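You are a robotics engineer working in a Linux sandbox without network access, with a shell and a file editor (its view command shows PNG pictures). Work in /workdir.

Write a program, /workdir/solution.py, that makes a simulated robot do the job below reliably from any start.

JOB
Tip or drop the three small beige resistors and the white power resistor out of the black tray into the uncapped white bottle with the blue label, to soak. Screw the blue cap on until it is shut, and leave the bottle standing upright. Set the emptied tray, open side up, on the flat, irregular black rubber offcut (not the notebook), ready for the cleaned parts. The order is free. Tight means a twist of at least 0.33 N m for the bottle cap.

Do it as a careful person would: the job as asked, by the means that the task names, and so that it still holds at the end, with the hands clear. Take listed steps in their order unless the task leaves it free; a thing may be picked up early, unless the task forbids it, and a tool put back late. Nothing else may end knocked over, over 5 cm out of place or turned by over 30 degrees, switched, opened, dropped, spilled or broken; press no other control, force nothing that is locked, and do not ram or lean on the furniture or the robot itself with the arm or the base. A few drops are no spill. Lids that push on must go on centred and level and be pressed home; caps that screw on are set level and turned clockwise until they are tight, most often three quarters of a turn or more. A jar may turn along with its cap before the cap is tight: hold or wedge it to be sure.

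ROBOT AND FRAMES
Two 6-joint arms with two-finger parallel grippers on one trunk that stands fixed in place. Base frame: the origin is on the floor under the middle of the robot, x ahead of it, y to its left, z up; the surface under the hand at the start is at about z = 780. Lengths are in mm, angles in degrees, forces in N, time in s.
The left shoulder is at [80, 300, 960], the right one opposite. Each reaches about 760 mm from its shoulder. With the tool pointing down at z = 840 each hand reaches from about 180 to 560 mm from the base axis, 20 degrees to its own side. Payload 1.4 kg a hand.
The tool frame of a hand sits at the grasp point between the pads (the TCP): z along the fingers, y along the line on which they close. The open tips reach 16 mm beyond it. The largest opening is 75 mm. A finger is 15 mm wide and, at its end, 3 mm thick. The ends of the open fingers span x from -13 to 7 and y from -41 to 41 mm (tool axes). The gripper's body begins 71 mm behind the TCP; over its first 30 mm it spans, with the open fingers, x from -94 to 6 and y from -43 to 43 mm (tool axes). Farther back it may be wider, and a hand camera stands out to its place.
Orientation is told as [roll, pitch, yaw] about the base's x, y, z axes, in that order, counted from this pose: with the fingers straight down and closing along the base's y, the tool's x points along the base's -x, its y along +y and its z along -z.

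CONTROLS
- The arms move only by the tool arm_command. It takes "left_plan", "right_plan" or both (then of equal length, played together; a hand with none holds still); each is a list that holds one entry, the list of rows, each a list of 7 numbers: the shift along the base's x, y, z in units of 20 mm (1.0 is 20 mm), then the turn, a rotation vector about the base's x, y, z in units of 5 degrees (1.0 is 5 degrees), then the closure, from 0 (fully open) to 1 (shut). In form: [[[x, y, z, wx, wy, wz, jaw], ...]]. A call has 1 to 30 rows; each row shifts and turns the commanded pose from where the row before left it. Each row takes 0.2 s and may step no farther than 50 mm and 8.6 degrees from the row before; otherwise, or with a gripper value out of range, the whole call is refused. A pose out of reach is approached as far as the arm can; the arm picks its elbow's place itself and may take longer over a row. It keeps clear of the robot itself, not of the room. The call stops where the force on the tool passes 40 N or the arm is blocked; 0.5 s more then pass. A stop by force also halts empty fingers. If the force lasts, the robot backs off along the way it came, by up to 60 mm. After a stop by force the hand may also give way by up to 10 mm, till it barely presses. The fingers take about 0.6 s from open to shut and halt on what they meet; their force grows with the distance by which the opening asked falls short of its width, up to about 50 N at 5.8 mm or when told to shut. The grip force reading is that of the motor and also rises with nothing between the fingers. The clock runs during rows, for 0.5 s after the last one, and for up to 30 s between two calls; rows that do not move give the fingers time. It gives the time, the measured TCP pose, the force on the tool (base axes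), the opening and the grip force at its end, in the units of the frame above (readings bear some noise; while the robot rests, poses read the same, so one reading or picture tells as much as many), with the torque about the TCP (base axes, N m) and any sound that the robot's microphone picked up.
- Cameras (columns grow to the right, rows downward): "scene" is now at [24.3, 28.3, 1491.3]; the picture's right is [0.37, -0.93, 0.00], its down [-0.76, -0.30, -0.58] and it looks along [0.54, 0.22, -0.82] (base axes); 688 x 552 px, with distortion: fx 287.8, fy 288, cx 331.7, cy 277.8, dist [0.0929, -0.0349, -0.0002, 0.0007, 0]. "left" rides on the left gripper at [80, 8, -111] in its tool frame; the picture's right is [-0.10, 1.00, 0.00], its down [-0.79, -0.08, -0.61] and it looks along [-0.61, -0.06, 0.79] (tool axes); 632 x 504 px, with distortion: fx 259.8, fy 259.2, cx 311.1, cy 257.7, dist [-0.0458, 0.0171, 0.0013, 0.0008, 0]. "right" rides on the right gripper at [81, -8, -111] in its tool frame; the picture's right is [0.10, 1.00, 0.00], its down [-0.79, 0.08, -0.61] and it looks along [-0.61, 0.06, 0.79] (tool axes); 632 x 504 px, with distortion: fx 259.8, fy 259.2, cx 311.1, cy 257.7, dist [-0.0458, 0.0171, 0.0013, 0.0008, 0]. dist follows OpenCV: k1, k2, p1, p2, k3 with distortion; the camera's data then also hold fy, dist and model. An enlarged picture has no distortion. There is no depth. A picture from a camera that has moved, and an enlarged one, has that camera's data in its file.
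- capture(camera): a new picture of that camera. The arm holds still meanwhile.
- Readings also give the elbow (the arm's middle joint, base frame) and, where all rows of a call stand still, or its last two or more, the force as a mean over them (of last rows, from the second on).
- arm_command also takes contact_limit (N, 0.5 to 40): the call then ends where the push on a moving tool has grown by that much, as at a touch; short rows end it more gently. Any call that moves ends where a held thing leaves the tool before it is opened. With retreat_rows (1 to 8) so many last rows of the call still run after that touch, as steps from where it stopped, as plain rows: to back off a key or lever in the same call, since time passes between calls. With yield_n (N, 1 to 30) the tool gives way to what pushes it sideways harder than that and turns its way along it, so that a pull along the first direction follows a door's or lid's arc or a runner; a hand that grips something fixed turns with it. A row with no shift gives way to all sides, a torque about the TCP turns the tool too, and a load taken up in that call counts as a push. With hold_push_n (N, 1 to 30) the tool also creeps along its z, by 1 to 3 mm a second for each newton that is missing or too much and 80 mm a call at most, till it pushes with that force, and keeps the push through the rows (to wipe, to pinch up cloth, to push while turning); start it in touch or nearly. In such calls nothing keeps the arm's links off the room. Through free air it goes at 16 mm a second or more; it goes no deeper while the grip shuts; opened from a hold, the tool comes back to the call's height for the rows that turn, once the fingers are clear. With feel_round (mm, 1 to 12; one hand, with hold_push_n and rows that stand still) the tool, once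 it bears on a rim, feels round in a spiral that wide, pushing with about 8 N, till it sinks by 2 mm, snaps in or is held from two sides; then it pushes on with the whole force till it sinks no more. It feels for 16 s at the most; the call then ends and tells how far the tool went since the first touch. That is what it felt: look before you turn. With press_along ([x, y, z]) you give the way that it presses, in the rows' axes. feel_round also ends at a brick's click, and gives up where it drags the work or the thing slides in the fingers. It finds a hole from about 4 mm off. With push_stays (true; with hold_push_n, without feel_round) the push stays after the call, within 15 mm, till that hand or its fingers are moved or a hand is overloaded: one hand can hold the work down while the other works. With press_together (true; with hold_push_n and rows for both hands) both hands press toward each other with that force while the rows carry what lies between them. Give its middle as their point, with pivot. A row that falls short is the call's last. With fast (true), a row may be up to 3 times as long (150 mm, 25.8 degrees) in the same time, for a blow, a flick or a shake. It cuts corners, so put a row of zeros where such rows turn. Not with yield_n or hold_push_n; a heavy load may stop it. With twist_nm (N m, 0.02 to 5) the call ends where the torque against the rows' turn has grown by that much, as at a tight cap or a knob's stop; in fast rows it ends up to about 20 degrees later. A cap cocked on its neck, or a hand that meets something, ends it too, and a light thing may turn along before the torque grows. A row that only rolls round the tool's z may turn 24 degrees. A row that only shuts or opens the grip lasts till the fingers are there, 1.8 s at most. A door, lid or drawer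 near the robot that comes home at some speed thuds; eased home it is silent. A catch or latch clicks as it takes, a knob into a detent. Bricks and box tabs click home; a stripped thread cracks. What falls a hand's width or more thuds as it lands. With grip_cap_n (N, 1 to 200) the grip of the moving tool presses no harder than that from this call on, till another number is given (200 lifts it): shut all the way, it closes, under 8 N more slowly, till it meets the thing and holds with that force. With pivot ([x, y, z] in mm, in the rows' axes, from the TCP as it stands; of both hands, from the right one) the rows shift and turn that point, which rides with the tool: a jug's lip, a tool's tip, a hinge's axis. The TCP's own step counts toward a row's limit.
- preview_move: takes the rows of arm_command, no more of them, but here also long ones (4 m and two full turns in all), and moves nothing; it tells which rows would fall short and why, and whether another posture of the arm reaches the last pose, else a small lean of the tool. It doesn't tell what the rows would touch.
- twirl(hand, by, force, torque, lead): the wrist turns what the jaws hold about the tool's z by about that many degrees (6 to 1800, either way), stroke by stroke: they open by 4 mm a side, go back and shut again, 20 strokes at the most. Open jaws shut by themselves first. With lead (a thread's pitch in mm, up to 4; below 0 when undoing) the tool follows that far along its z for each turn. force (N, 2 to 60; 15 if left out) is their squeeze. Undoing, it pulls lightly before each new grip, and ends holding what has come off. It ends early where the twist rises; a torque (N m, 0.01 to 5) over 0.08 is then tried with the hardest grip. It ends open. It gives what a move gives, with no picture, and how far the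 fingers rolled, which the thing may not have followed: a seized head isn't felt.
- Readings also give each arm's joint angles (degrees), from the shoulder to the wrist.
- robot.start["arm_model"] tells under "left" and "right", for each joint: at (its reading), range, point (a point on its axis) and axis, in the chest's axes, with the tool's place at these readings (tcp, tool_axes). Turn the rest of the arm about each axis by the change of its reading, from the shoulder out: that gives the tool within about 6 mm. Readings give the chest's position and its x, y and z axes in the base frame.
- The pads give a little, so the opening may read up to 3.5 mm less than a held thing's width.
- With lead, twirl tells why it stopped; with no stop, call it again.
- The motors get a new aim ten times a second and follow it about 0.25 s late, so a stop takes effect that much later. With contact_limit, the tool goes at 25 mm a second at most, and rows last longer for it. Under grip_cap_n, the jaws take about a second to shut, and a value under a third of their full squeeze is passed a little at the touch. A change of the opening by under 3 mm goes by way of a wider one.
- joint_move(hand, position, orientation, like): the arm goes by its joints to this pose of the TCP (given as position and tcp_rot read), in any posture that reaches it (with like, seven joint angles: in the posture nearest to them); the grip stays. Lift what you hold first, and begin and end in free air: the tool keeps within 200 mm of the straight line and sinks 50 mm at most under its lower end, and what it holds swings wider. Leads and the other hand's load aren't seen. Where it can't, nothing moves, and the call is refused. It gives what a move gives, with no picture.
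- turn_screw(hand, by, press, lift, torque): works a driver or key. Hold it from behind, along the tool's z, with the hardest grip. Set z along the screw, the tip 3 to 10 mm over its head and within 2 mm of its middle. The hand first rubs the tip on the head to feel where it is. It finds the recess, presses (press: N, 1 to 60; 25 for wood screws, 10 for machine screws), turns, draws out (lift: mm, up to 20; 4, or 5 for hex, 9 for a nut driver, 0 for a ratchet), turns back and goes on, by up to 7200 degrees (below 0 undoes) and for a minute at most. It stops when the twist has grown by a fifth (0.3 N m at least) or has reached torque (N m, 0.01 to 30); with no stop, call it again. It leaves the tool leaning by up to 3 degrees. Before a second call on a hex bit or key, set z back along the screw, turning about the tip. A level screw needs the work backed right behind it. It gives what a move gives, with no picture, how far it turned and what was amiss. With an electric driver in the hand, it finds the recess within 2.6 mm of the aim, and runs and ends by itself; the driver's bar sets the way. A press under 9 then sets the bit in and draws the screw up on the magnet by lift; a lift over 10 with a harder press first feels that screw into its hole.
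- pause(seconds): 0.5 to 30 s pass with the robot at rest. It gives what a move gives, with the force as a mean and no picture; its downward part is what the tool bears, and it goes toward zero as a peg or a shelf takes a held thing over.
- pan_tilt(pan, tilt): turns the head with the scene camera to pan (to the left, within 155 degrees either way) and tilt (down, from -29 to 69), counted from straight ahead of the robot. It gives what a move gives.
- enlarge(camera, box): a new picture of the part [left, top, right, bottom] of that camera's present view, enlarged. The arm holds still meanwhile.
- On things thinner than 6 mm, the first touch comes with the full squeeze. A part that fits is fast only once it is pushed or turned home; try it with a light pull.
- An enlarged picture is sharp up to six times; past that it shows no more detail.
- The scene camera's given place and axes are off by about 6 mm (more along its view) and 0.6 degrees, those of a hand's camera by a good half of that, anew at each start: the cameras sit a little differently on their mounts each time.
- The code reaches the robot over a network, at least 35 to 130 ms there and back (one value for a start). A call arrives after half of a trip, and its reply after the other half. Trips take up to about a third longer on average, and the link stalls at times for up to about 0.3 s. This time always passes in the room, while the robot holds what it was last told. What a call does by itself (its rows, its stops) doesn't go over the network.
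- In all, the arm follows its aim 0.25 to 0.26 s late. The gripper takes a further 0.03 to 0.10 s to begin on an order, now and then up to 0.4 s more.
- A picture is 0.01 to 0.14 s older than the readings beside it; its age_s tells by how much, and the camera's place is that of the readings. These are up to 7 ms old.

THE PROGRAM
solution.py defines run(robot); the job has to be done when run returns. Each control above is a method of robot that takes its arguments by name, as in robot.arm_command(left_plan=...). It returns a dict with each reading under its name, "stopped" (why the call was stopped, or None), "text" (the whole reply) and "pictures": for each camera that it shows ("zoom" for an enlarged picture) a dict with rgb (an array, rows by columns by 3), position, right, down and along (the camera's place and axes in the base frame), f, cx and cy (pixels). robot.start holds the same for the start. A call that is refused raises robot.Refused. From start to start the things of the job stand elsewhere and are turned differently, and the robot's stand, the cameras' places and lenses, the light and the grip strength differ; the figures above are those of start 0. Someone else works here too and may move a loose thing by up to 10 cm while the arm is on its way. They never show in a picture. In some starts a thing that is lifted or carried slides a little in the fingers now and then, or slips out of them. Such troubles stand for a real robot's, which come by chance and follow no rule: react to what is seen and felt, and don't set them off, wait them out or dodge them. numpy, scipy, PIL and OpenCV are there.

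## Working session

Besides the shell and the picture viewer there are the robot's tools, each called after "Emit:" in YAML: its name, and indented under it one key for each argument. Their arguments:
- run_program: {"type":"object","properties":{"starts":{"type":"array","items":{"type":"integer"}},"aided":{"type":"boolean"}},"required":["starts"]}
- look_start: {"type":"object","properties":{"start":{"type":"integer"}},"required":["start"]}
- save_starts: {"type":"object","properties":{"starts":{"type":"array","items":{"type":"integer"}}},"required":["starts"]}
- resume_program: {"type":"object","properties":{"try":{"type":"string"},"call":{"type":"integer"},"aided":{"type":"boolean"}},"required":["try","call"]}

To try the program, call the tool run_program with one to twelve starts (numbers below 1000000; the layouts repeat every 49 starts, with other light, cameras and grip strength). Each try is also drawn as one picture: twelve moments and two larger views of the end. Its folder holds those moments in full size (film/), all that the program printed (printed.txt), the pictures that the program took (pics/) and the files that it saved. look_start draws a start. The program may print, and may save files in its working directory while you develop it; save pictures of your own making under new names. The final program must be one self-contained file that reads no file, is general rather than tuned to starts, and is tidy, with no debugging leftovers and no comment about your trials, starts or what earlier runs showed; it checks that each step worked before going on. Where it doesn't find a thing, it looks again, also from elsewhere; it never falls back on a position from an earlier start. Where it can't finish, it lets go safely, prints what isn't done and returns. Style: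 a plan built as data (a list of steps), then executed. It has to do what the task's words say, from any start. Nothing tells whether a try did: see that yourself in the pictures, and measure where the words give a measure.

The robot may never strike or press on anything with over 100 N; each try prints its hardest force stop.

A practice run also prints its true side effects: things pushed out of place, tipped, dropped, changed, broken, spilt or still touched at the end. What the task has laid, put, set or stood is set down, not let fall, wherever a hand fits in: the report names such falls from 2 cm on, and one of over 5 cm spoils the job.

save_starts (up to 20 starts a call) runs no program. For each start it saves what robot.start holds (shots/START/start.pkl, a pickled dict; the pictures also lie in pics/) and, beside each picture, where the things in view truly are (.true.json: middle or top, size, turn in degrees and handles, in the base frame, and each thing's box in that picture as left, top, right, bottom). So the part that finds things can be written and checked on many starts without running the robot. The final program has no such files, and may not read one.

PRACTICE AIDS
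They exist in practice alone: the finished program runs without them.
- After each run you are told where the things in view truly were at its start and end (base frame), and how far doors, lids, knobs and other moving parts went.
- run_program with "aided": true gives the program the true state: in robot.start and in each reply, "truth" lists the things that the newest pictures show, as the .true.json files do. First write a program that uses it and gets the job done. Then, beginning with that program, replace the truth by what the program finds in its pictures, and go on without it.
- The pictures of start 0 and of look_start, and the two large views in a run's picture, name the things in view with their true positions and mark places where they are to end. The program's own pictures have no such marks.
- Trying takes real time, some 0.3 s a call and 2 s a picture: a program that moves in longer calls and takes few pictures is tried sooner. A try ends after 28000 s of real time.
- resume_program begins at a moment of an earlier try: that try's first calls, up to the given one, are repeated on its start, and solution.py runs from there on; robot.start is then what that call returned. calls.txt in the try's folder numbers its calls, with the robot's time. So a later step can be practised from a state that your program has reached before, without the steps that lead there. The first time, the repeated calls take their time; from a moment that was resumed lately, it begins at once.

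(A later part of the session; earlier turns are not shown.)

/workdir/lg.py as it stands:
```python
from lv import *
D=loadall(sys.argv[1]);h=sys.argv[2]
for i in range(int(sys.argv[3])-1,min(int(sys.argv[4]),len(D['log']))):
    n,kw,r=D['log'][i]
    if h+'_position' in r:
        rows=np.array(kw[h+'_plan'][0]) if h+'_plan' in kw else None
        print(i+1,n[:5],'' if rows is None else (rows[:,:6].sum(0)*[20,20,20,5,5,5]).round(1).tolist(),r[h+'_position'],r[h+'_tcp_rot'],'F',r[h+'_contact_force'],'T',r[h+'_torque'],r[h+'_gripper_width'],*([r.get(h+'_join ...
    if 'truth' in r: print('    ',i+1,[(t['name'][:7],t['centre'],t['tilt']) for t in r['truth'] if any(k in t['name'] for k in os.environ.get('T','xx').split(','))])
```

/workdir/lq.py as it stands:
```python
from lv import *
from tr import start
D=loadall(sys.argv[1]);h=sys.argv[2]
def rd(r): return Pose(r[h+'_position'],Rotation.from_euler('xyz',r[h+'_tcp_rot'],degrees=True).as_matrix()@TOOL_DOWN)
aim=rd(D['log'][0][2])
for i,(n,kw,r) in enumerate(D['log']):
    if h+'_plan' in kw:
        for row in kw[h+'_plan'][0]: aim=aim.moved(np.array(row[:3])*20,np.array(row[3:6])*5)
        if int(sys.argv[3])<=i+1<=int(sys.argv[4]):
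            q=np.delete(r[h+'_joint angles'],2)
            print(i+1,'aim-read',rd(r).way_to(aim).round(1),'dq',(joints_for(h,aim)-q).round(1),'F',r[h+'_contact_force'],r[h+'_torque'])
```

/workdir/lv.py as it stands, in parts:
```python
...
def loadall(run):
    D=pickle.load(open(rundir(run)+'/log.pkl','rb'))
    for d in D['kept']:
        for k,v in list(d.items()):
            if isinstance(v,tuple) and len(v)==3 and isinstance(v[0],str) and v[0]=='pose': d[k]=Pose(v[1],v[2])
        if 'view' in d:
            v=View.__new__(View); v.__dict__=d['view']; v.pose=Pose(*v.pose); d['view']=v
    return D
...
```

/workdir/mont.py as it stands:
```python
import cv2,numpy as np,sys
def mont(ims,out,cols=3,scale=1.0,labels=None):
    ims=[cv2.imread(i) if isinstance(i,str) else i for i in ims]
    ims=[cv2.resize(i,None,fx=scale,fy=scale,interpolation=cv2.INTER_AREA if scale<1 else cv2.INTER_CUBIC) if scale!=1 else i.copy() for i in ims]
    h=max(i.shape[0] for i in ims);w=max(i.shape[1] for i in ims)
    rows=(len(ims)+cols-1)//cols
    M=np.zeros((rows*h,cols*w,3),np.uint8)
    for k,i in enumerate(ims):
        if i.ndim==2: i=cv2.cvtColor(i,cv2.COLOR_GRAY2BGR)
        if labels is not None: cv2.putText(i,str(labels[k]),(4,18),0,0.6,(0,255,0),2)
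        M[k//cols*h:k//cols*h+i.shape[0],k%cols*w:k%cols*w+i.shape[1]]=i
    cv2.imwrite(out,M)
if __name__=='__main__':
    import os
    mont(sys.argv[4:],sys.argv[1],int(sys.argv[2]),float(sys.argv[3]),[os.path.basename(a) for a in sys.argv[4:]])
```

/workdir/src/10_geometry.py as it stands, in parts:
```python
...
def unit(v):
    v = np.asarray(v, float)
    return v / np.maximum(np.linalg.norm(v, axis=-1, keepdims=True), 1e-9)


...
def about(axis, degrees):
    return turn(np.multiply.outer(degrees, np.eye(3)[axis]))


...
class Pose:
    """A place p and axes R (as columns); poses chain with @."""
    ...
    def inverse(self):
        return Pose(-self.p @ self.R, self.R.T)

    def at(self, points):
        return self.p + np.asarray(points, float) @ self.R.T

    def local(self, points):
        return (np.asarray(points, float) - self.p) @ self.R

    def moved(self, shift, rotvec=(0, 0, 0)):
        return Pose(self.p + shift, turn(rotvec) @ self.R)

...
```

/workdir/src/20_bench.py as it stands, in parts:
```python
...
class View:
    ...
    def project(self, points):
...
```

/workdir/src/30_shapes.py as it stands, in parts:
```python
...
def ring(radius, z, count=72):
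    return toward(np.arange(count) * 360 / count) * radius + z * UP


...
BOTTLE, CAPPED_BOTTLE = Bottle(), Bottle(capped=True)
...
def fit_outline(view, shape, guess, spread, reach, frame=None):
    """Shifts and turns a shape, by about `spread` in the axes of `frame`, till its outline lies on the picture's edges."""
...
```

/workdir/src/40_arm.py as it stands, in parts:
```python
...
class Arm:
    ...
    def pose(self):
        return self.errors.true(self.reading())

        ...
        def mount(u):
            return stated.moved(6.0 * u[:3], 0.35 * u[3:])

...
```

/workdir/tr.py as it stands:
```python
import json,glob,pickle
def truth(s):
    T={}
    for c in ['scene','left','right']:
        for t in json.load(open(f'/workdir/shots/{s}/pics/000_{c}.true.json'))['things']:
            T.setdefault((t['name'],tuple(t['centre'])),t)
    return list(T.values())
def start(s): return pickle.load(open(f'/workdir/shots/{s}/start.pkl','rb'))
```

```bash
cd /workdir && cut -c1-200 runs/010_start16/say.txt | grep -v match | sed -n '25,90p'; for s in 16 37; do grep -E "COMPARE|TRUTH|>>|Fail|gripped" runs/010_start$s/say.txt | cut -c1-230; done
```

```text
[44]    route right 0 -3.0 [ 4.5 37.4 85.6 53.9 88.3 64.6]
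[47]    fix right [ 3.6  1.1  0.7  0.4 -0.2  0. ]
[48]    examine right small resistor [ 0.3  0.1  0.2 -0.   0.1 -0. ] 1.0
[49]    go [ 3.4  0.4  3.1 -0.1 -0.6  0. ]
[49]    settle [ 3.4  0.4  3.1 -0.1 -0.6  0. ]
[50]    settle [ 1.8 -0.6  2.2  0.1 -0.2 -0.1]
[51]    settle [-0.3 -0.5 -0.3  0.2  0.4  0.2]
[53]    fix right [-0.2  0.5 -1.3  0.   0.2  0.1]
[54]    examine right small resistor [-0.2  0.1  0.3 -0.   0.1  0. ] 1.0
[54]    settle [-0.5 -0.8  1.1  0.1  0.3  0.1]
[55]    go [ 2.1  0.3  1.1  0.2 -0.1 -0.3]
[55]    settle [ 2.1  0.3  0.6  0.2 -0.1 -0.3]
[56]    settle [ 1.9  0.1  1.4  0.4 -0.2  0.1]
[57]    settle [ 1.5  0.9  1.3  0.4  0.  -0.2]
[58]    settle [ 0.2  0.1  1.   0.1  0.3 -0.2]
[61] gripped 8.1 41.7
[62]    go [-0.1 -1.  -0.7  0.1 -0.  -0.2]
[64]    in hand 7.9 [ 5.4 -0.1 11.3] [ 0.4 -0.1 -1.2  0.1  2.5  0.1] 1.0
[64]    route right 10 -3.0 [ 54.6  30.9 116.6 -63.9  90.1  -0.7]
[67]    side [-1.6  3.   3.5] [0.  0.2 0. ] 1.0
[68]    go [-1.3  0.6 -0.7 -0.3  0.3 -0.1]
[70]    side [-0.2 -0.8 -0.1] [0.1 0.2 0. ] 0.98
[71]    in hand 7.9 [ 5.4 -0.1 11.3] [ 0.  -0.  -0.   0.   0.4  0. ] 1.0
[71] off [-1.3 -0.3 -5.   0.1  0.3 -0.1]
[71] COMPARE small resistor true [ 2.8 -0.4 31. ] true-seen [1.8 0.5 1. ] 93
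[72]    go [-0.   1.9  1.9  0.4 -0.1  0. ]
[74]    side [2.5 2.3 2. ] [-1.3  1.   0. ] 0.98
[74] off [ 2.8  4.6  4.3 -0.9  0.9  0.1]
[74] COMPARE small resistor true [ 0.  0. 13.] true-seen [5.1 0.6 3.3] 92
[74]    settle [ 2.8  4.6  4.3 -0.9  0.9  0.1]
[75]    settle [ 1.3  1.7  4.3 -0.6  0.2 -0. ]
[76]    settle [ 0.6  0.5  3.1 -0.8 -0.1 -0. ]
[77]    settle [ 0.3 -0.1  0.2 -1.1  0.7 -0. ]
[79]    side [-0.3  0.2  0.1] [-0.4  0.3  0. ] 0.98
[79] off [ 0.1  0.3 -0.8 -1.6  1.1 -0. ]
[79] COMPARE small resistor true [ 5. -0. 18.] true-seen [5.2 0.1 2.8] 92
[80]    go [-0.1 -0.3 -2.4 -0.5  0.3 -0.1]
[80]    settle [-0.1 -0.3 -2.4 -0.5  0.3 -0.1]
[81]    settle [-0.1 -0.6 -2.9 -0.5  0.3 -0.1]
[84]    side [-0.1  0.1 -0.5] [0.  0.1 0. ] 0.98
[84] off in [-0.5 -0.6 -3.1 -0.3  0.3 -0.1] 7.9
[84] COMPARE small resistor true [ 6.4 -0.2 11. ] true-seen [ 5.7 -0.2  2.8] 91
[87]    TRUTH [('small r', [528.0, -185.0, 788.0], 119.0, 0), ('small r', [506.0, -197.0, 788.0], 119.0, 0), ('small r', [456.0, 220.0, 788.0], 102.0, 90), ('power r', [484.0, -209.0, 789.0], 119.0, 0
[88]    go [-0.4 -0.   4.1  0.1 -0.  -0. ]
[89]    go [ 0.5  0.6  5.   0.5 -0.4  0. ]
[90]    route right 11 -3.0 [ 6.7 41.1 79.1 56.7 88.7 66.8]
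[93]    fix right [ 0.2  1.8  1.  -0.  -0.2  0.1]
[94]    examine right power resistor [ 0.9  0.6  0.3 -0.1  0.1  0. ] 0.98
[95]    go [ 4.5 -0.2  1.7  0.1 -0.7 -0.2]
[95]    settle [ 4.5 -0.2  1.7  0.1 -0.7 -0.2]
[96]    settle [ 0.5 -0.6  2.3  0.2 -0.2 -0.1]
[97]    settle [ 0.  -0.8  0.9  0.2  0.  -0.1]
[99]    fix right [-0.7  0.1 -0.9  0.1  0.2  0.1]
[100]    examine right power resistor [-0.2 -0.1  0.2 -0.   0.1  0. ] 0.99
[100]    settle [ 0.4 -0.7  2.3  0.2 -0.2 -0.1]
[101]    settle [ 0.1  0.2  1.8  0.2  0.2 -0.3]
[102]    go [ 4.1  0.   1.   0.2 -0.5 -0.2]
[102]    settle [ 4.1  0.   0.5  0.2 -0.5 -0.2]
[103]    settle [ 0.6  0.1  1.2 -0.1  0.3 -0.1]
[104]    settle [ 0.9  0.1  1.1 -0.1  0.2 -0.1]
[105]    settle [ 0.7  0.2  1.  -0.1  0.2 -0.1]
[108] gripped 9.0 36.1
[109]    go [ 1.7  0.4  4.6 -0.1 -0.1  0.3]
[111]    in hand 9.0 [-0.7 -0.1 12.1] [ 1.3 -0.1  0.1  0.1  1.7 -0. ] 0.95
[111]    route right 10 -3.0 [ 54.6  29.2 116.4 -61.1  90.1  -0.7]
[114]    side [-1.3  2.6  3.9] [0.  0.4 0. ] 1.0
[61] gripped 8.1 41.7
[71] COMPARE small resistor true [ 2.8 -0.4 31. ] true-seen [1.8 0.5 1. ] 93
[74] COMPARE small resistor true [ 0.  0. 13.] true-seen [5.1 0.6 3.3] 92
[79] COMPARE small resistor true [ 5. -0. 18.] true-seen [5.2 0.1 2.8] 92
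[84] COMPARE small resistor true [ 6.4 -0.2 11. ] true-seen [ 5.7 -0.2  2.8] 91
[87]    TRUTH [('small r', [528.0, -185.0, 788.0], 119.0, 0), ('small r', [506.0, -197.0, 788.0], 119.0, 0), ('small r', [456.0, 220.0, 788.0], 102.0, 90), ('power r', [484.0, -209.0, 789.0], 119.0, 0)]
[108] gripped 9.0 36.1
[118] COMPARE power resistor true [ 0.6 -0.8 43. ] true-seen [2.3 0.1 0.7] 91
[121] COMPARE power resistor true [ 2.8 -0.4 28. ] true-seen [6.9 0.1 3.4] 91
[127] COMPARE power resistor true [ 6.4 -0.2 30. ] true-seen [ 6.4 -0.1  2.9] 91
[132] COMPARE power resistor true [ 7.2  0.4 24. ] true-seen [5.7 0.7 2.7] 91
[135]    TRUTH [('small r', [528.0, -185.0, 788.0], 119.0, 0), ('small r', [506.0, -197.0, 788.0], 119.0, 0), ('small r', [456.0, 220.0, 788.0], 102.0, 90), ('power r', [435.0, 208.0, 938.0], 55.0, 134)]
[154] gripped 7.9 41.7
[164] COMPARE small resistor true [ 0.  0. 29.] true-seen [ 2.3 -0.1  0.1] 92
[167] COMPARE small resistor true [ 1.6  1.2 12. ] true-seen [5.3 0.6 2.7] 91
[175] COMPARE small resistor true [ 5.8  0.6 16. ] true-seen [5.8 0.1 2.4] 91
[180] COMPARE small resistor true [ 5.2  1.4 11. ] true-seen [5.2 0.8 2.4] 90
[183]    TRUTH [('small r', [528.0, -185.0, 788.0], 119.0, 0), ('small r', [452.0, 236.0, 800.0], 153.0, 33), ('small r', [458.0, 217.0, 788.0], 101.0, 90), ('power r', [442.0, 219.0, 801.0], 66.0, 147)]
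[203] gripped 7.9 41.8
[213] COMPARE small resistor true [ 1.6  1.2 30. ] true-seen [2.2 0.5 0.2] 92
[216] COMPARE small resistor true [ 1.  2. 13.] true-seen [ 5.1 -0.3  3. ] 92
[221] COMPARE small resistor true [ 5.2  1.4 14. ] true-seen [4.8 0.4 1.7] 91
[229] COMPARE small resistor true [ 5. -0. 16.] true-seen [5.6 0.2 2.4] 90
[234] COMPARE small resistor true [ 6.  2. 11.] true-seen [5.6 0.1 2.2] 90
[237]    TRUTH [('small r', [430.0, 229.0, 795.0], 20.0, 63), ('small r', [452.0, 236.0, 800.0], 153.0, 33), ('small r', [458.0, 217.0, 788.0], 101.0, 90), ('power r', [442.0, 219.0, 801.0], 66.0, 147)]
```

```bash
cd /workdir && head -12 runs/010_start37/say.txt; python lv.py 10.37; python lv.py 10.16 | cut -c300-700; python - <<'E'
from lv import *
D=loadall('10.16');last=None
for i,(n,kw,r) in enumerate(D['log']):
    for t in r.get('truth',[]):
        if t['name']=='screw tray' and t['centre']!=last: last=t['centre'];print(i+1,n,last)
E
python lv.py 10.37 3 0.8 13 14 15; cp v/a.png v/b.png; python lv.py 10.16 2 1.2 30 32
```

```text
[2]    go [-0.4 -0.2 -0.5 -0.1 -0.   0.1]
[4]    go [ 0.5 -0.3 -0.9 -0.   0.3 -0.1]
[15]    examine scene tray [-1.7 -0.9  0.3 -0.  -0.1  3.1] 0.93
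[16]    examine scene tray [-2.   0.8  3.4 -0.1 -0.  -0. ] 1.0
[18]    examine scene tray [-0.7 -0.1  0.  -0.1 -0.  -3. ] 1.0
[18] found tray <[ 458.3 -172.1  780. ] x[0.45, 0.89, -0.0] z[-0.0, 0.0, 1.0]>
[20]    examine scene bottle [-15.   11.7  -0.    0.   -0.    0. ] 0.04
[21]    examine scene bottle [-8.6 -6.3 -0.  -0.  -0.   0. ] 0.14
[21]    route left 0 -139.08 [35.5 22.3 71.8 70.2 90.   0. ]
[24] Traceback (most recent call last):
  File "solution.py", line 1248, in run
    try: _run(Logged(robot))
0:scene 1:map 2:map 3:map 4:map 5:map 6:map 7:map 8:scene 9:tray 10:tray 11:scene 12:tray 13:scene 14:bottle 15:bottle
e 35:head 36:wide 37:power resistor 38:wide 39:power resistor 40:held 41:bottle 42:bottle 43:held 44:bottle 45:bottle 46:bottle 47:head 48:wide 49:small resistor 50:wide 51:small resistor 52:held 53:bottle 54:bottle 55:held 56:bottle 57:bottle 58:bottle 59:head 60:wide 61:small resistor 62:wide 63:small resistor 64:held 65:bottle 66:bottle 67:held 68:bottle 69:bottle 70:bottle 71:bottle 72:head 73:
1 pan_tilt [488.0, -207.0, 788.0]
59 arm_command [489.0, -207.0, 788.0]
199 arm_command [489.0, -206.0, 788.0]
200 arm_command [490.0, -206.0, 788.0]
201 arm_command [492.0, -205.0, 788.0]
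202 arm_command [497.0, -202.0, 788.0]
```

View /workdir/v/a.png

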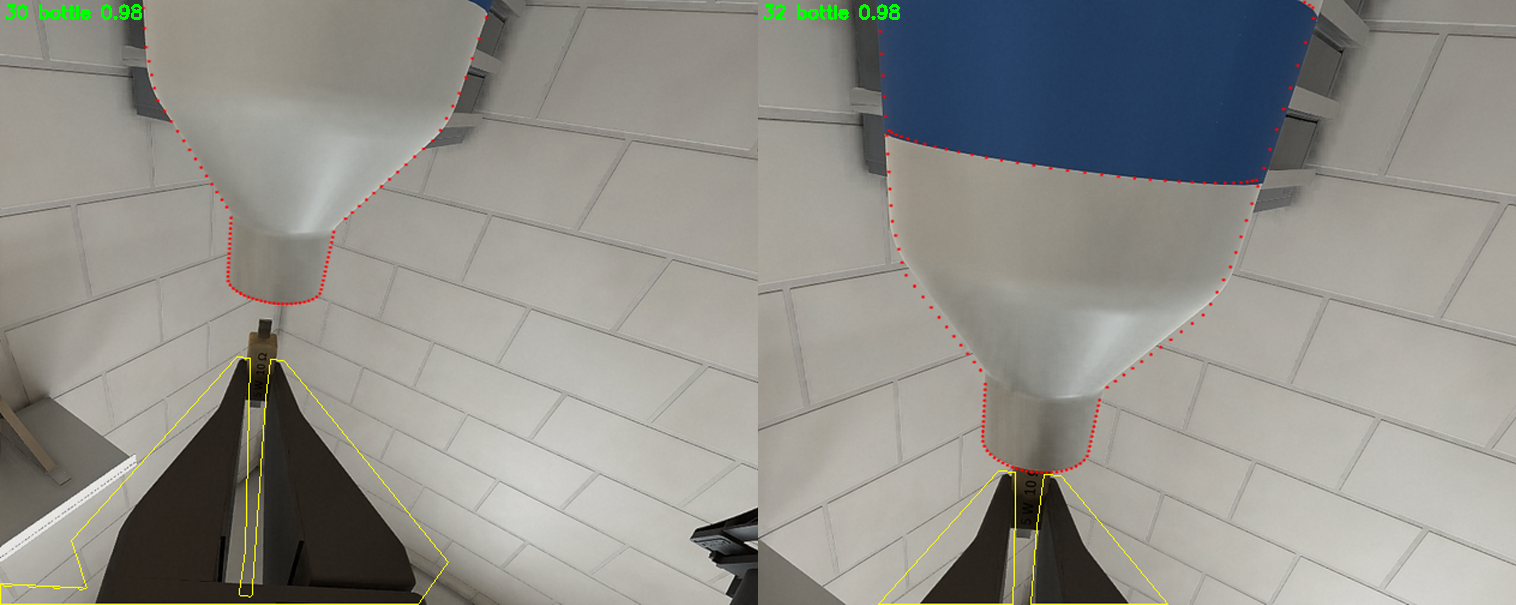

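View /workdir/v/b.png

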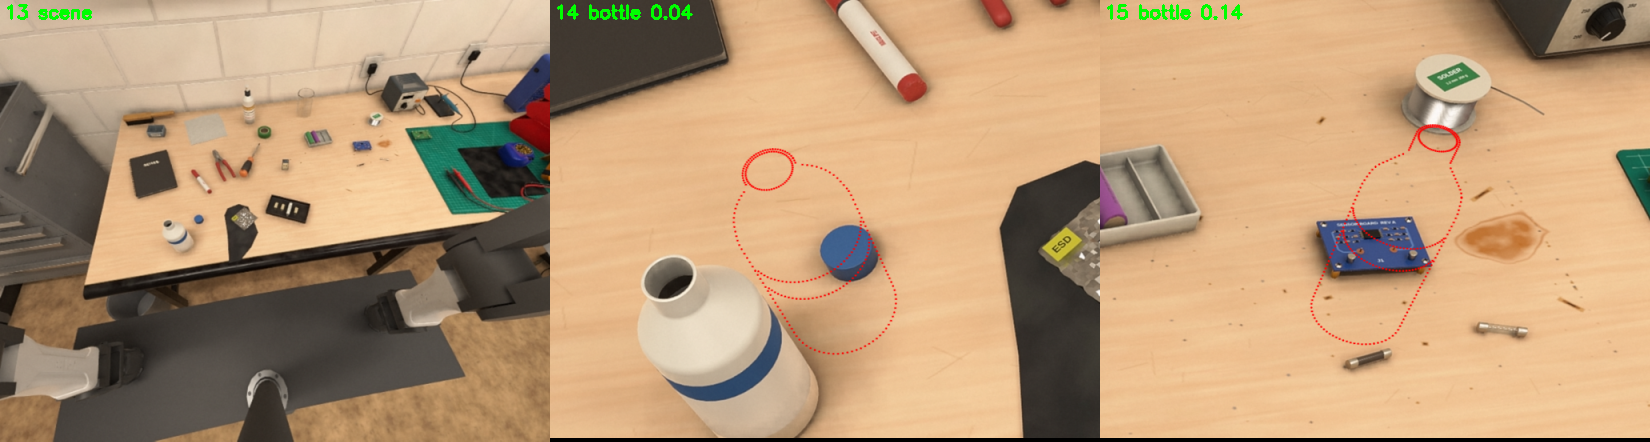

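```bash
cd /workdir && cat > t7.py <<'E'
from lv import *
from scipy.sparse import lil_matrix
V=[]
for run in ['8','10.16','7.0','7.16']:
    D=loadall(run);T={t['name']:t for t in D['truth']};held=None
    for l in D['kept']:
        if l['name']=='held': held=l['fit']
        v=l.get('view');tie=None
        if l['name']=='bottle' and l['support']>.5:
            f=fit_outline(v,BOTTLE,l['fit'],[5,5,5,1,1,.01],2)
            tr=D['log'][l['call']-1][2]['truth']; r=[t for t in tr if 'resistor' in t['name'] and t['centre'][2]>900]
            if r: tie=((l2:=v.pose@mount.inverse()).at(held.p),np.array(r[0]['centre'])-[*T['alcohol bottle']['centre'][:2],780])
        elif l['name'] in('alcohol bottle','topz','sidez'):
            f=max([fit_outline(v,BOTTLE,Pose([*T['alcohol bottle']['centre'][:2],780]+np.random.default_rng(k).normal(size=3)*8),[10,10,8,1,1,.01],10) for k in range(12)],key=lambda f:f.support)
            f=fit_outline(v,BOTTLE,f.pose,[5,5,5,1,1,.01],2)
            if f.support<.65: continue
        else:
            if l['name']=='held': mount=v.pose
            continue
        e,n,fo,st,m=fit_outline.last; ok=(st>9)&(abs(m)<2.5)
        rad=np.linalg.norm(e.points[:,:2],axis=1)
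        ty=np.where(e.colour[:,0]==-1,np.where(e.points[:,2]<75,2,3),np.where(e.colour[:,0]<0,4,np.where(e.points[:,2]>128.3,1,0)))
        V.append(dict(v=v,P=f.pose,px=fo[ok],ty=ty[ok],tie=tie,n=run+l['name']))
print(len(V))
def dist(px,pts):
    h=pts[cv2.convexHull(pts.astype(np.float32),returnPoints=False)[:,0]];d=unit(np.roll(h,-1,0)-h);n=d[:,::-1]*[1,-1]
    return ((px[:,None]-h)*n).sum(-1).max(1)
names='r0 R z1 r2 z2 r3 z3 z4 N M b0 b1 RL'.split()
x0=np.array([27.25,31,99.5,30.5,103,29.5,107.25,128.25,13,11.5,68.75,87,31])
def res1(x,u,d):
    r0,R,z1,r2,z2,r3,z3,z4,N,M,b0,b1,RL=x;v=d['v'];P=d['P'].moved(u[:3],[*u[3:],0]);px,ty=d['px'],d['ty'];o=np.zeros(len(px))
    pr=lambda L:v.project(P.at(np.vstack([RING*r+[0,0,z] for r,z in L])))
    o[ty==0]=dist(px[ty==0],pr([(r0,0),(R,3),(R,z1),(r2,z2),(r3,z3),(N,z4)]))
    o[ty==1]=dist(px[ty==1],pr([(N,z4),(N,145)]));o[ty==4]=dist(px[ty==4],pr([(M,145)]))
    e=P.local(v.pose.p)
    for k,b in((2,b0),(3,b1)):
        if (ty==k).any():
            c=RING*RL+[0,0,b]; fr=((e-c)*RING).sum(1)>0; q=v.project(P.at(c)); t=unit(np.roll(q,-1,0)-q)[fr]; q=((q+np.roll(q,-1,0))/2)[fr]
            i=np.linalg.norm(px[ty==k][:,None]-q,axis=-1).argmin(1); w=px[ty==k]-q[i]; o[ty==k]=w[:,0]*t[i,1]-w[:,1]*t[i,0]
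    ex=np.zeros(3) if d['tie'] is None else (P.local(d['tie'][0])@about(2,-P.yaw)-d['tie'][1])*TIE
    return np.r_[o/np.sqrt(np.sqrt(1+(o/.4)**2))*.7,ex,np.degrees(P.R[:2,2])/(.4 if d['tie'] else .8)]
RING=ring(1,0,120)
for TIE in [0.001,1.5]:
  sz=[len(d['px'])+5 for d in V];J=lil_matrix((sum(sz)+13,13+5*len(V)));J[:,:13]=1;a=0
  for i,s in enumerate(sz): J[a:a+s,13+5*i:18+5*i]=1;a+=s
  f=least_squares(lambda z:np.concatenate([res1(x0+z[:13],z[13+5*i:18+5*i],d) for i,d in enumerate(V)]+[z[:13]*.3]),np.zeros(13+5*len(V)),jac_sparsity=J,max_nfev=25,x_scale='jac',tr_options=dict(atol=1e-10,btol=1e-10,maxiter=3000))
  x=x0+f.x[:13];print(f.cost,dict(zip(names,x.round(2).tolist())))
  for i,d in list(enumerate(V))[::3]:
    r=res1(x,f.x[13+5*i:18+5*i],d);print(d['n'],r[:-5].std().round(2),r[-5:-2]/TIE@about(2,54),r[-2:]*.4)
E
time python t7.py
```

```text
44
163.49775225654594 {'r0': 27.25, 'R': 31.36, 'z1': 100.1, 'r2': 30.88, 'z2': 103.9, 'r3': 29.62, 'z3': 106.71, 'z4': 128.17, 'N': 12.86, 'M': 11.5, 'b0': 70.81, 'b1': 89.02, 'RL': 31.36}
8bottle 0.18 [0. 0. 0.] [-0.08  0.07]
8bottle 0.17 [-2.93 -0.11 -1.5 ] [ 0.42 -0.22]
8bottle 0.26 [-3.49 -0.12  0.16] [ 0.35 -0.08]
10.16bottle 0.28 [-6.12 -1.   -1.77] [ 0.13 -0.11]
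10.16bottle 0.16 [-2.48  0.07 -1.93] [ 0.36 -0.21]
10.16bottle 0.22 [-3.38 -0.1  -1.4 ] [ 0.3  -0.12]
10.16bottle 0.16 [-2.68 -0.54 -1.56] [ 0.45 -0.18]
10.16bottle 0.19 [-2.9  -0.48 -1.36] [ 0.34 -0.19]
10.16bottle 0.32 [-4.15  0.06 -0.82] [ 0.07 -0.01]
10.16bottle 0.22 [-2.29 -0.26 -1.  ] [ 0.29 -0.22]
7.0alcohol bottle 0.28 [0. 0. 0.] [-0.03 -0.13]
7.0sidez 0.31 [0. 0. 0.] [ 0.11 -0.38]
7.0sidez 0.26 [0. 0. 0.] [ 0.27 -0.27]
7.16sidez 0.21 [0. 0. 0.] [ 0.23 -0.62]
7.16sidez 0.21 [0. 0. 0.] [ 0.45 -0.46]
201.36408117081302 {'r0': 27.25, 'R': 30.6, 'z1': 100.61, 'r2': 30.15, 'z2': 104.79, 'r3': 28.69, 'z3': 107.91, 'z4': 128.57, 'N': 12.55, 'M': 11.2, 'b0': 72.62, 'b1': 90.37, 'RL': 30.88}
8bottle 0.23 [0. 0. 0.] [-0.44 -0.12]
8bottle 0.18 [-0.4   0.18 -0.43] [ 0.41 -0.25]
8bottle 0.27 [-0.34  0.12  0.94] [ 0.23 -0.19]
10.16bottle 0.31 [ 0.05 -0.6  -0.59] [ 0.11 -0.25]
10.16bottle 0.17 [ 0.05  0.22 -0.51] [ 0.37 -0.17]
10.16bottle 0.24 [-0.19  0.03 -0.38] [ 0.21 -0.16]
10.16bottle 0.15 [-0.13 -0.37 -0.23] [ 0.47 -0.17]
10.16bottle 0.19 [-0.18 -0.33  0.12] [ 0.34 -0.21]
10.16bottle 0.32 [-0.05  0.2  -0.02] [-0.02  0.01]
10.16bottle 0.22 [ 0.31 -0.16  0.37] [ 0.29 -0.22]
7.0alcohol bottle 0.32 [0. 0. 0.] [-0.11 -0.15]
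7.0sidez 0.32 [0. 0. 0.] [ 0.13 -0.35]
7.0sidez 0.26 [0. 0. 0.] [ 0.27 -0.27]
7.16sidez 0.21 [0. 0. 0.] [ 0.23 -0.63]
7.16sidez 0.21 [0. 0. 0.] [ 0.43 -0.49]
real	0m44.563s
user	0m44.337s
sys	0m0.332s
```

```bash
cd /workdir && grep -E "^\[(19[0-9]|20[0-6])\]" runs/010_start16/say.txt | cut -c1-150; python lq.py 10.16 right 186 205; T=screw,small python lg.py 10.16 right 197 203 j | cut -c1-200
```

```text
[190]    examine right small resistor [ 1.1  0.5  0.2 -0.   0.1 -0.2] 1.0
[191]    go [ 2.5  0.5  1.3  0.1 -0.3 -0. ]
[191]    settle [ 2.5  0.5  1.3  0.1 -0.3 -0. ]
[192]    settle [ 2.8  0.1  2.8  0.1 -0.5  0.3]
[193]    settle [ 0.2  0.4  2.4  0.   0.1 -0. ]
[196]    match 0.84 [0, 0, 0]
[196]    fix right [-0.3  0.9 -0.1  0.  -0.   0.1]
[197]    examine right small resistor [-0.3  0.1  0.2 -0.   0.1  0. ] 0.98
[197]    settle [ 0.2 -0.1  2.3 -0.   0.1 -0. ]
[198]    go [ 3.5  0.9  1.   0.1 -0.5 -0.1]
[198]    settle [ 3.5  0.9  0.5  0.1 -0.5 -0.1]
[199]    settle [ 3.   0.2  0.5 -0.1 -0.3 -0.2]
[200]    settle [ 2.2  0.2  0.6 -0.3 -0.1 -0. ]
[201]    settle [-0.  -0.7  0.5 -0.3  0.3  0.1]
[203] gripped 7.9 41.8
[204]    go [ 0.8 -0.1  2.2 -0.1 -0.   0.2]
[206]    in hand 7.9 [ 4.3 -0.  11.5] [-0.7 -0.  -1.   0.   1.6  0. ] 1.0
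[206]    route right 10 -3.0 [ 54.6  30.3 116.6 -62.3  90.   -0.6]
186 aim-read [-0.6 -0.8  7.9  0.7 -0.6 -0.2] dq [ 0.1 -0.8  0.2 -0.5  0.2 -0.2] F [2.5, 2.8, -1.7] [-0.08, 0.08, 0.03]
187 aim-read [-2.6 -0.5 -6.8 -0.1  1.3  0.4] dq [ 0.   1.2 -0.6  0.6 -0.  -0.4] F [3.8, -0.6, 1.4] [0.08, 0.02, 0.0]
191 aim-read [-1.  -1.1 -6.5 -0.1  0.7  0.3] dq [-0.1  1.  -0.4  0.1  0.1 -0.4] F [-1.1, -0.1, 1.9] [0.03, 0.0, -0.04]
192 aim-read [ 1.8 -1.  -3.3 -0.   0.1 -0.3] dq [-0.2  0.7 -0.6  0.   0.1  0.1] F [-11.0, -1.5, 1.2] [-0.04, -0.03, 0.1]
193 aim-read [ 1.4 -0.5 -1.6 -0.1  0.2  0.2] dq [-0.1  0.8 -1.1  0.5  0.1 -0.3] F [-9.2, -0.6, 0.5] [0.05, -0.02, -0.03]
194 aim-read [ 1.6 -0.2 -0.  -0.1  0.2  0.3] dq [-0.1  0.8 -1.6  1.   0.1 -0.3] F [-2.1, 0.2, -1.1] [0.04, -0.05, 0.0]
198 aim-read [ 0.3  0.1 -5.5 -0.1  0.3  0.2] dq [ 0.   1.  -0.5 -0.2  0.1 -0.2] F [4.6, 0.8, 2.3] [-0.07, -0.04, -0.05]
199 aim-read [ 2.8  0.8 -5.3  0.2 -0.2  0.1] dq [ 0.   1.  -0.6 -0.6 -0.1 -0. ] F [0.5, -0.5, 3.2] [-0.06, 0.03, -0.02]
200 aim-read [ 4.8  1.4 -5.3  0.1 -0.6 -0.3] dq [ 0.1  1.  -0.7 -1.   0.   0.4] F [-4.0, -1.2, 1.2] [-0.09, 0.06, 0.04]
201 aim-read [ 4.5  0.8 -5.5  0.1 -0.6 -0.2] dq [ 0.   1.  -0.6 -1.   0.   0.3] F [3.2, 0.3, 2.4] [-0.09, 0.09, 0.05]
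202 aim-read [ 3.7  0.4 -5.8 -0.  -0.3 -0.2] dq [ 0.   1.  -0.6 -0.7  0.1  0.2] F [1.9, 0.5, 2.1] [-0.05, 0.09, 0.08]
204 aim-read [ 3.9 -0.1  9.3 -0.2 -1.  -0.2] dq [ 0.  -0.5 -1.3  0.8  0.4  0.2] F [0.0, -0.1, -1.8] [0.01, -0.03, 0.01]
     197 [('small r', [528.0, -185.0, 788.0], 0), ('small r', [452.0, 236.0, 800.0], 33), ('small r', [458.0, 217.0, 788.0], 90), ('screw t', [489.0, -207.0, 788.0], 0), ('cross s', [780.0, -102.0, 79
198 arm_c [-4.6, -0.7, -18.0, -0.1, 0.7, -0.0] [527.7, -188.1, 802.3] [2.9, 0.3, -60.0] F [4.6, 0.8, 2.3] T [-0.07, -0.04, -0.05] 19.9 [8.1, 56.5, 0.0, 61.8, 59.1, 88.6, 68.2]
     198 [('small r', [528.0, -185.0, 788.0], 0), ('small r', [452.0, 236.0, 800.0], 33), ('small r', [458.0, 217.0, 788.0], 90), ('screw t', [489.0, -207.0, 788.0], 0), ('cross s', [780.0, -102.0, 79
199 arm_c [3.0, 1.5, 0.2, 0.5, -0.7, 0.0] [528.2, -187.4, 802.3] [3.2, 0.4, -59.9] F [0.5, -0.5, 3.2] T [-0.06, 0.03, -0.02] 19.9 [8.1, 56.5, 0.0, 61.9, 58.8, 88.4, 68.0]
     199 [('small r', [529.0, -184.0, 788.0], 0), ('small r', [452.0, 236.0, 800.0], 33), ('small r', [458.0, 217.0, 788.0], 90), ('screw t', [489.0, -206.0, 788.0], 0), ('cross s', [780.0, -102.0, 79
200 arm_c [2.8, 0.6, 0.0, 0.1, -0.5, -0.6] [529.0, -187.4, 802.3] [3.4, 0.5, -60.1] F [-4.0, -1.2, 1.2] T [-0.09, 0.06, 0.04] 19.9 [8.0, 56.5, 0.0, 62.0, 58.6, 88.3, 68.2]
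     200 [('small r', [529.0, -184.0, 788.0], 0), ('small r', [452.0, 236.0, 800.0], 33), ('small r', [458.0, 217.0, 788.0], 90), ('screw t', [490.0, -206.0, 788.0], 0), ('cross s', [780.0, -102.0, 79
201 arm_c [1.8, 0.3, -0.0, 0.1, -0.4, -0.0] [531.2, -186.5, 802.5] [3.8, 0.3, -60.2] F [3.2, 0.3, 2.4] T [-0.09, 0.09, 0.05] 19.9 [8.1, 56.5, 0.0, 61.9, 58.2, 88.3, 68.3]
     201 [('small r', [531.0, -184.0, 788.0], 0), ('small r', [452.0, 236.0, 800.0], 33), ('small r', [458.0, 217.0, 788.0], 90), ('screw t', [492.0, -205.0, 788.0], 0), ('cross s', [780.0, -102.0, 79
202 arm_c [0.0, 0.0, 0.0, 0.0, 0.0, 0.0] [532.0, -186.1, 802.8] [4.1, 0.3, -60.2] F [1.9, 0.5, 2.1] T [-0.05, 0.09, 0.08] 7.9 [8.1, 56.5, 0.0, 61.9, 57.9, 88.2, 68.4]
     202 [('small r', [529.0, -184.0, 789.0], 1), ('small r', [452.0, 236.0, 800.0], 33), ('small r', [458.0, 217.0, 788.0], 90), ('screw t', [497.0, -202.0, 788.0], 0), ('cross s', [780.0, -102.0, 79
203 pause  [532.0, -186.0, 802.7] [4.1, 0.3, -60.2] F [0.6, -0.4, 1.7] T [-0.05, 0.1, 0.01] 7.9 [8.1, 56.5, 0.0, 61.9, 57.9, 88.2, 68.4]
     203 [('small r', [529.0, -184.0, 789.0], 1), ('small r', [452.0, 236.0, 800.0], 33), ('small r', [458.0, 217.0, 788.0], 90), ('screw t', [497.0, -202.0, 788.0], 0), ('cross s', [780.0, -102.0, 79
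```

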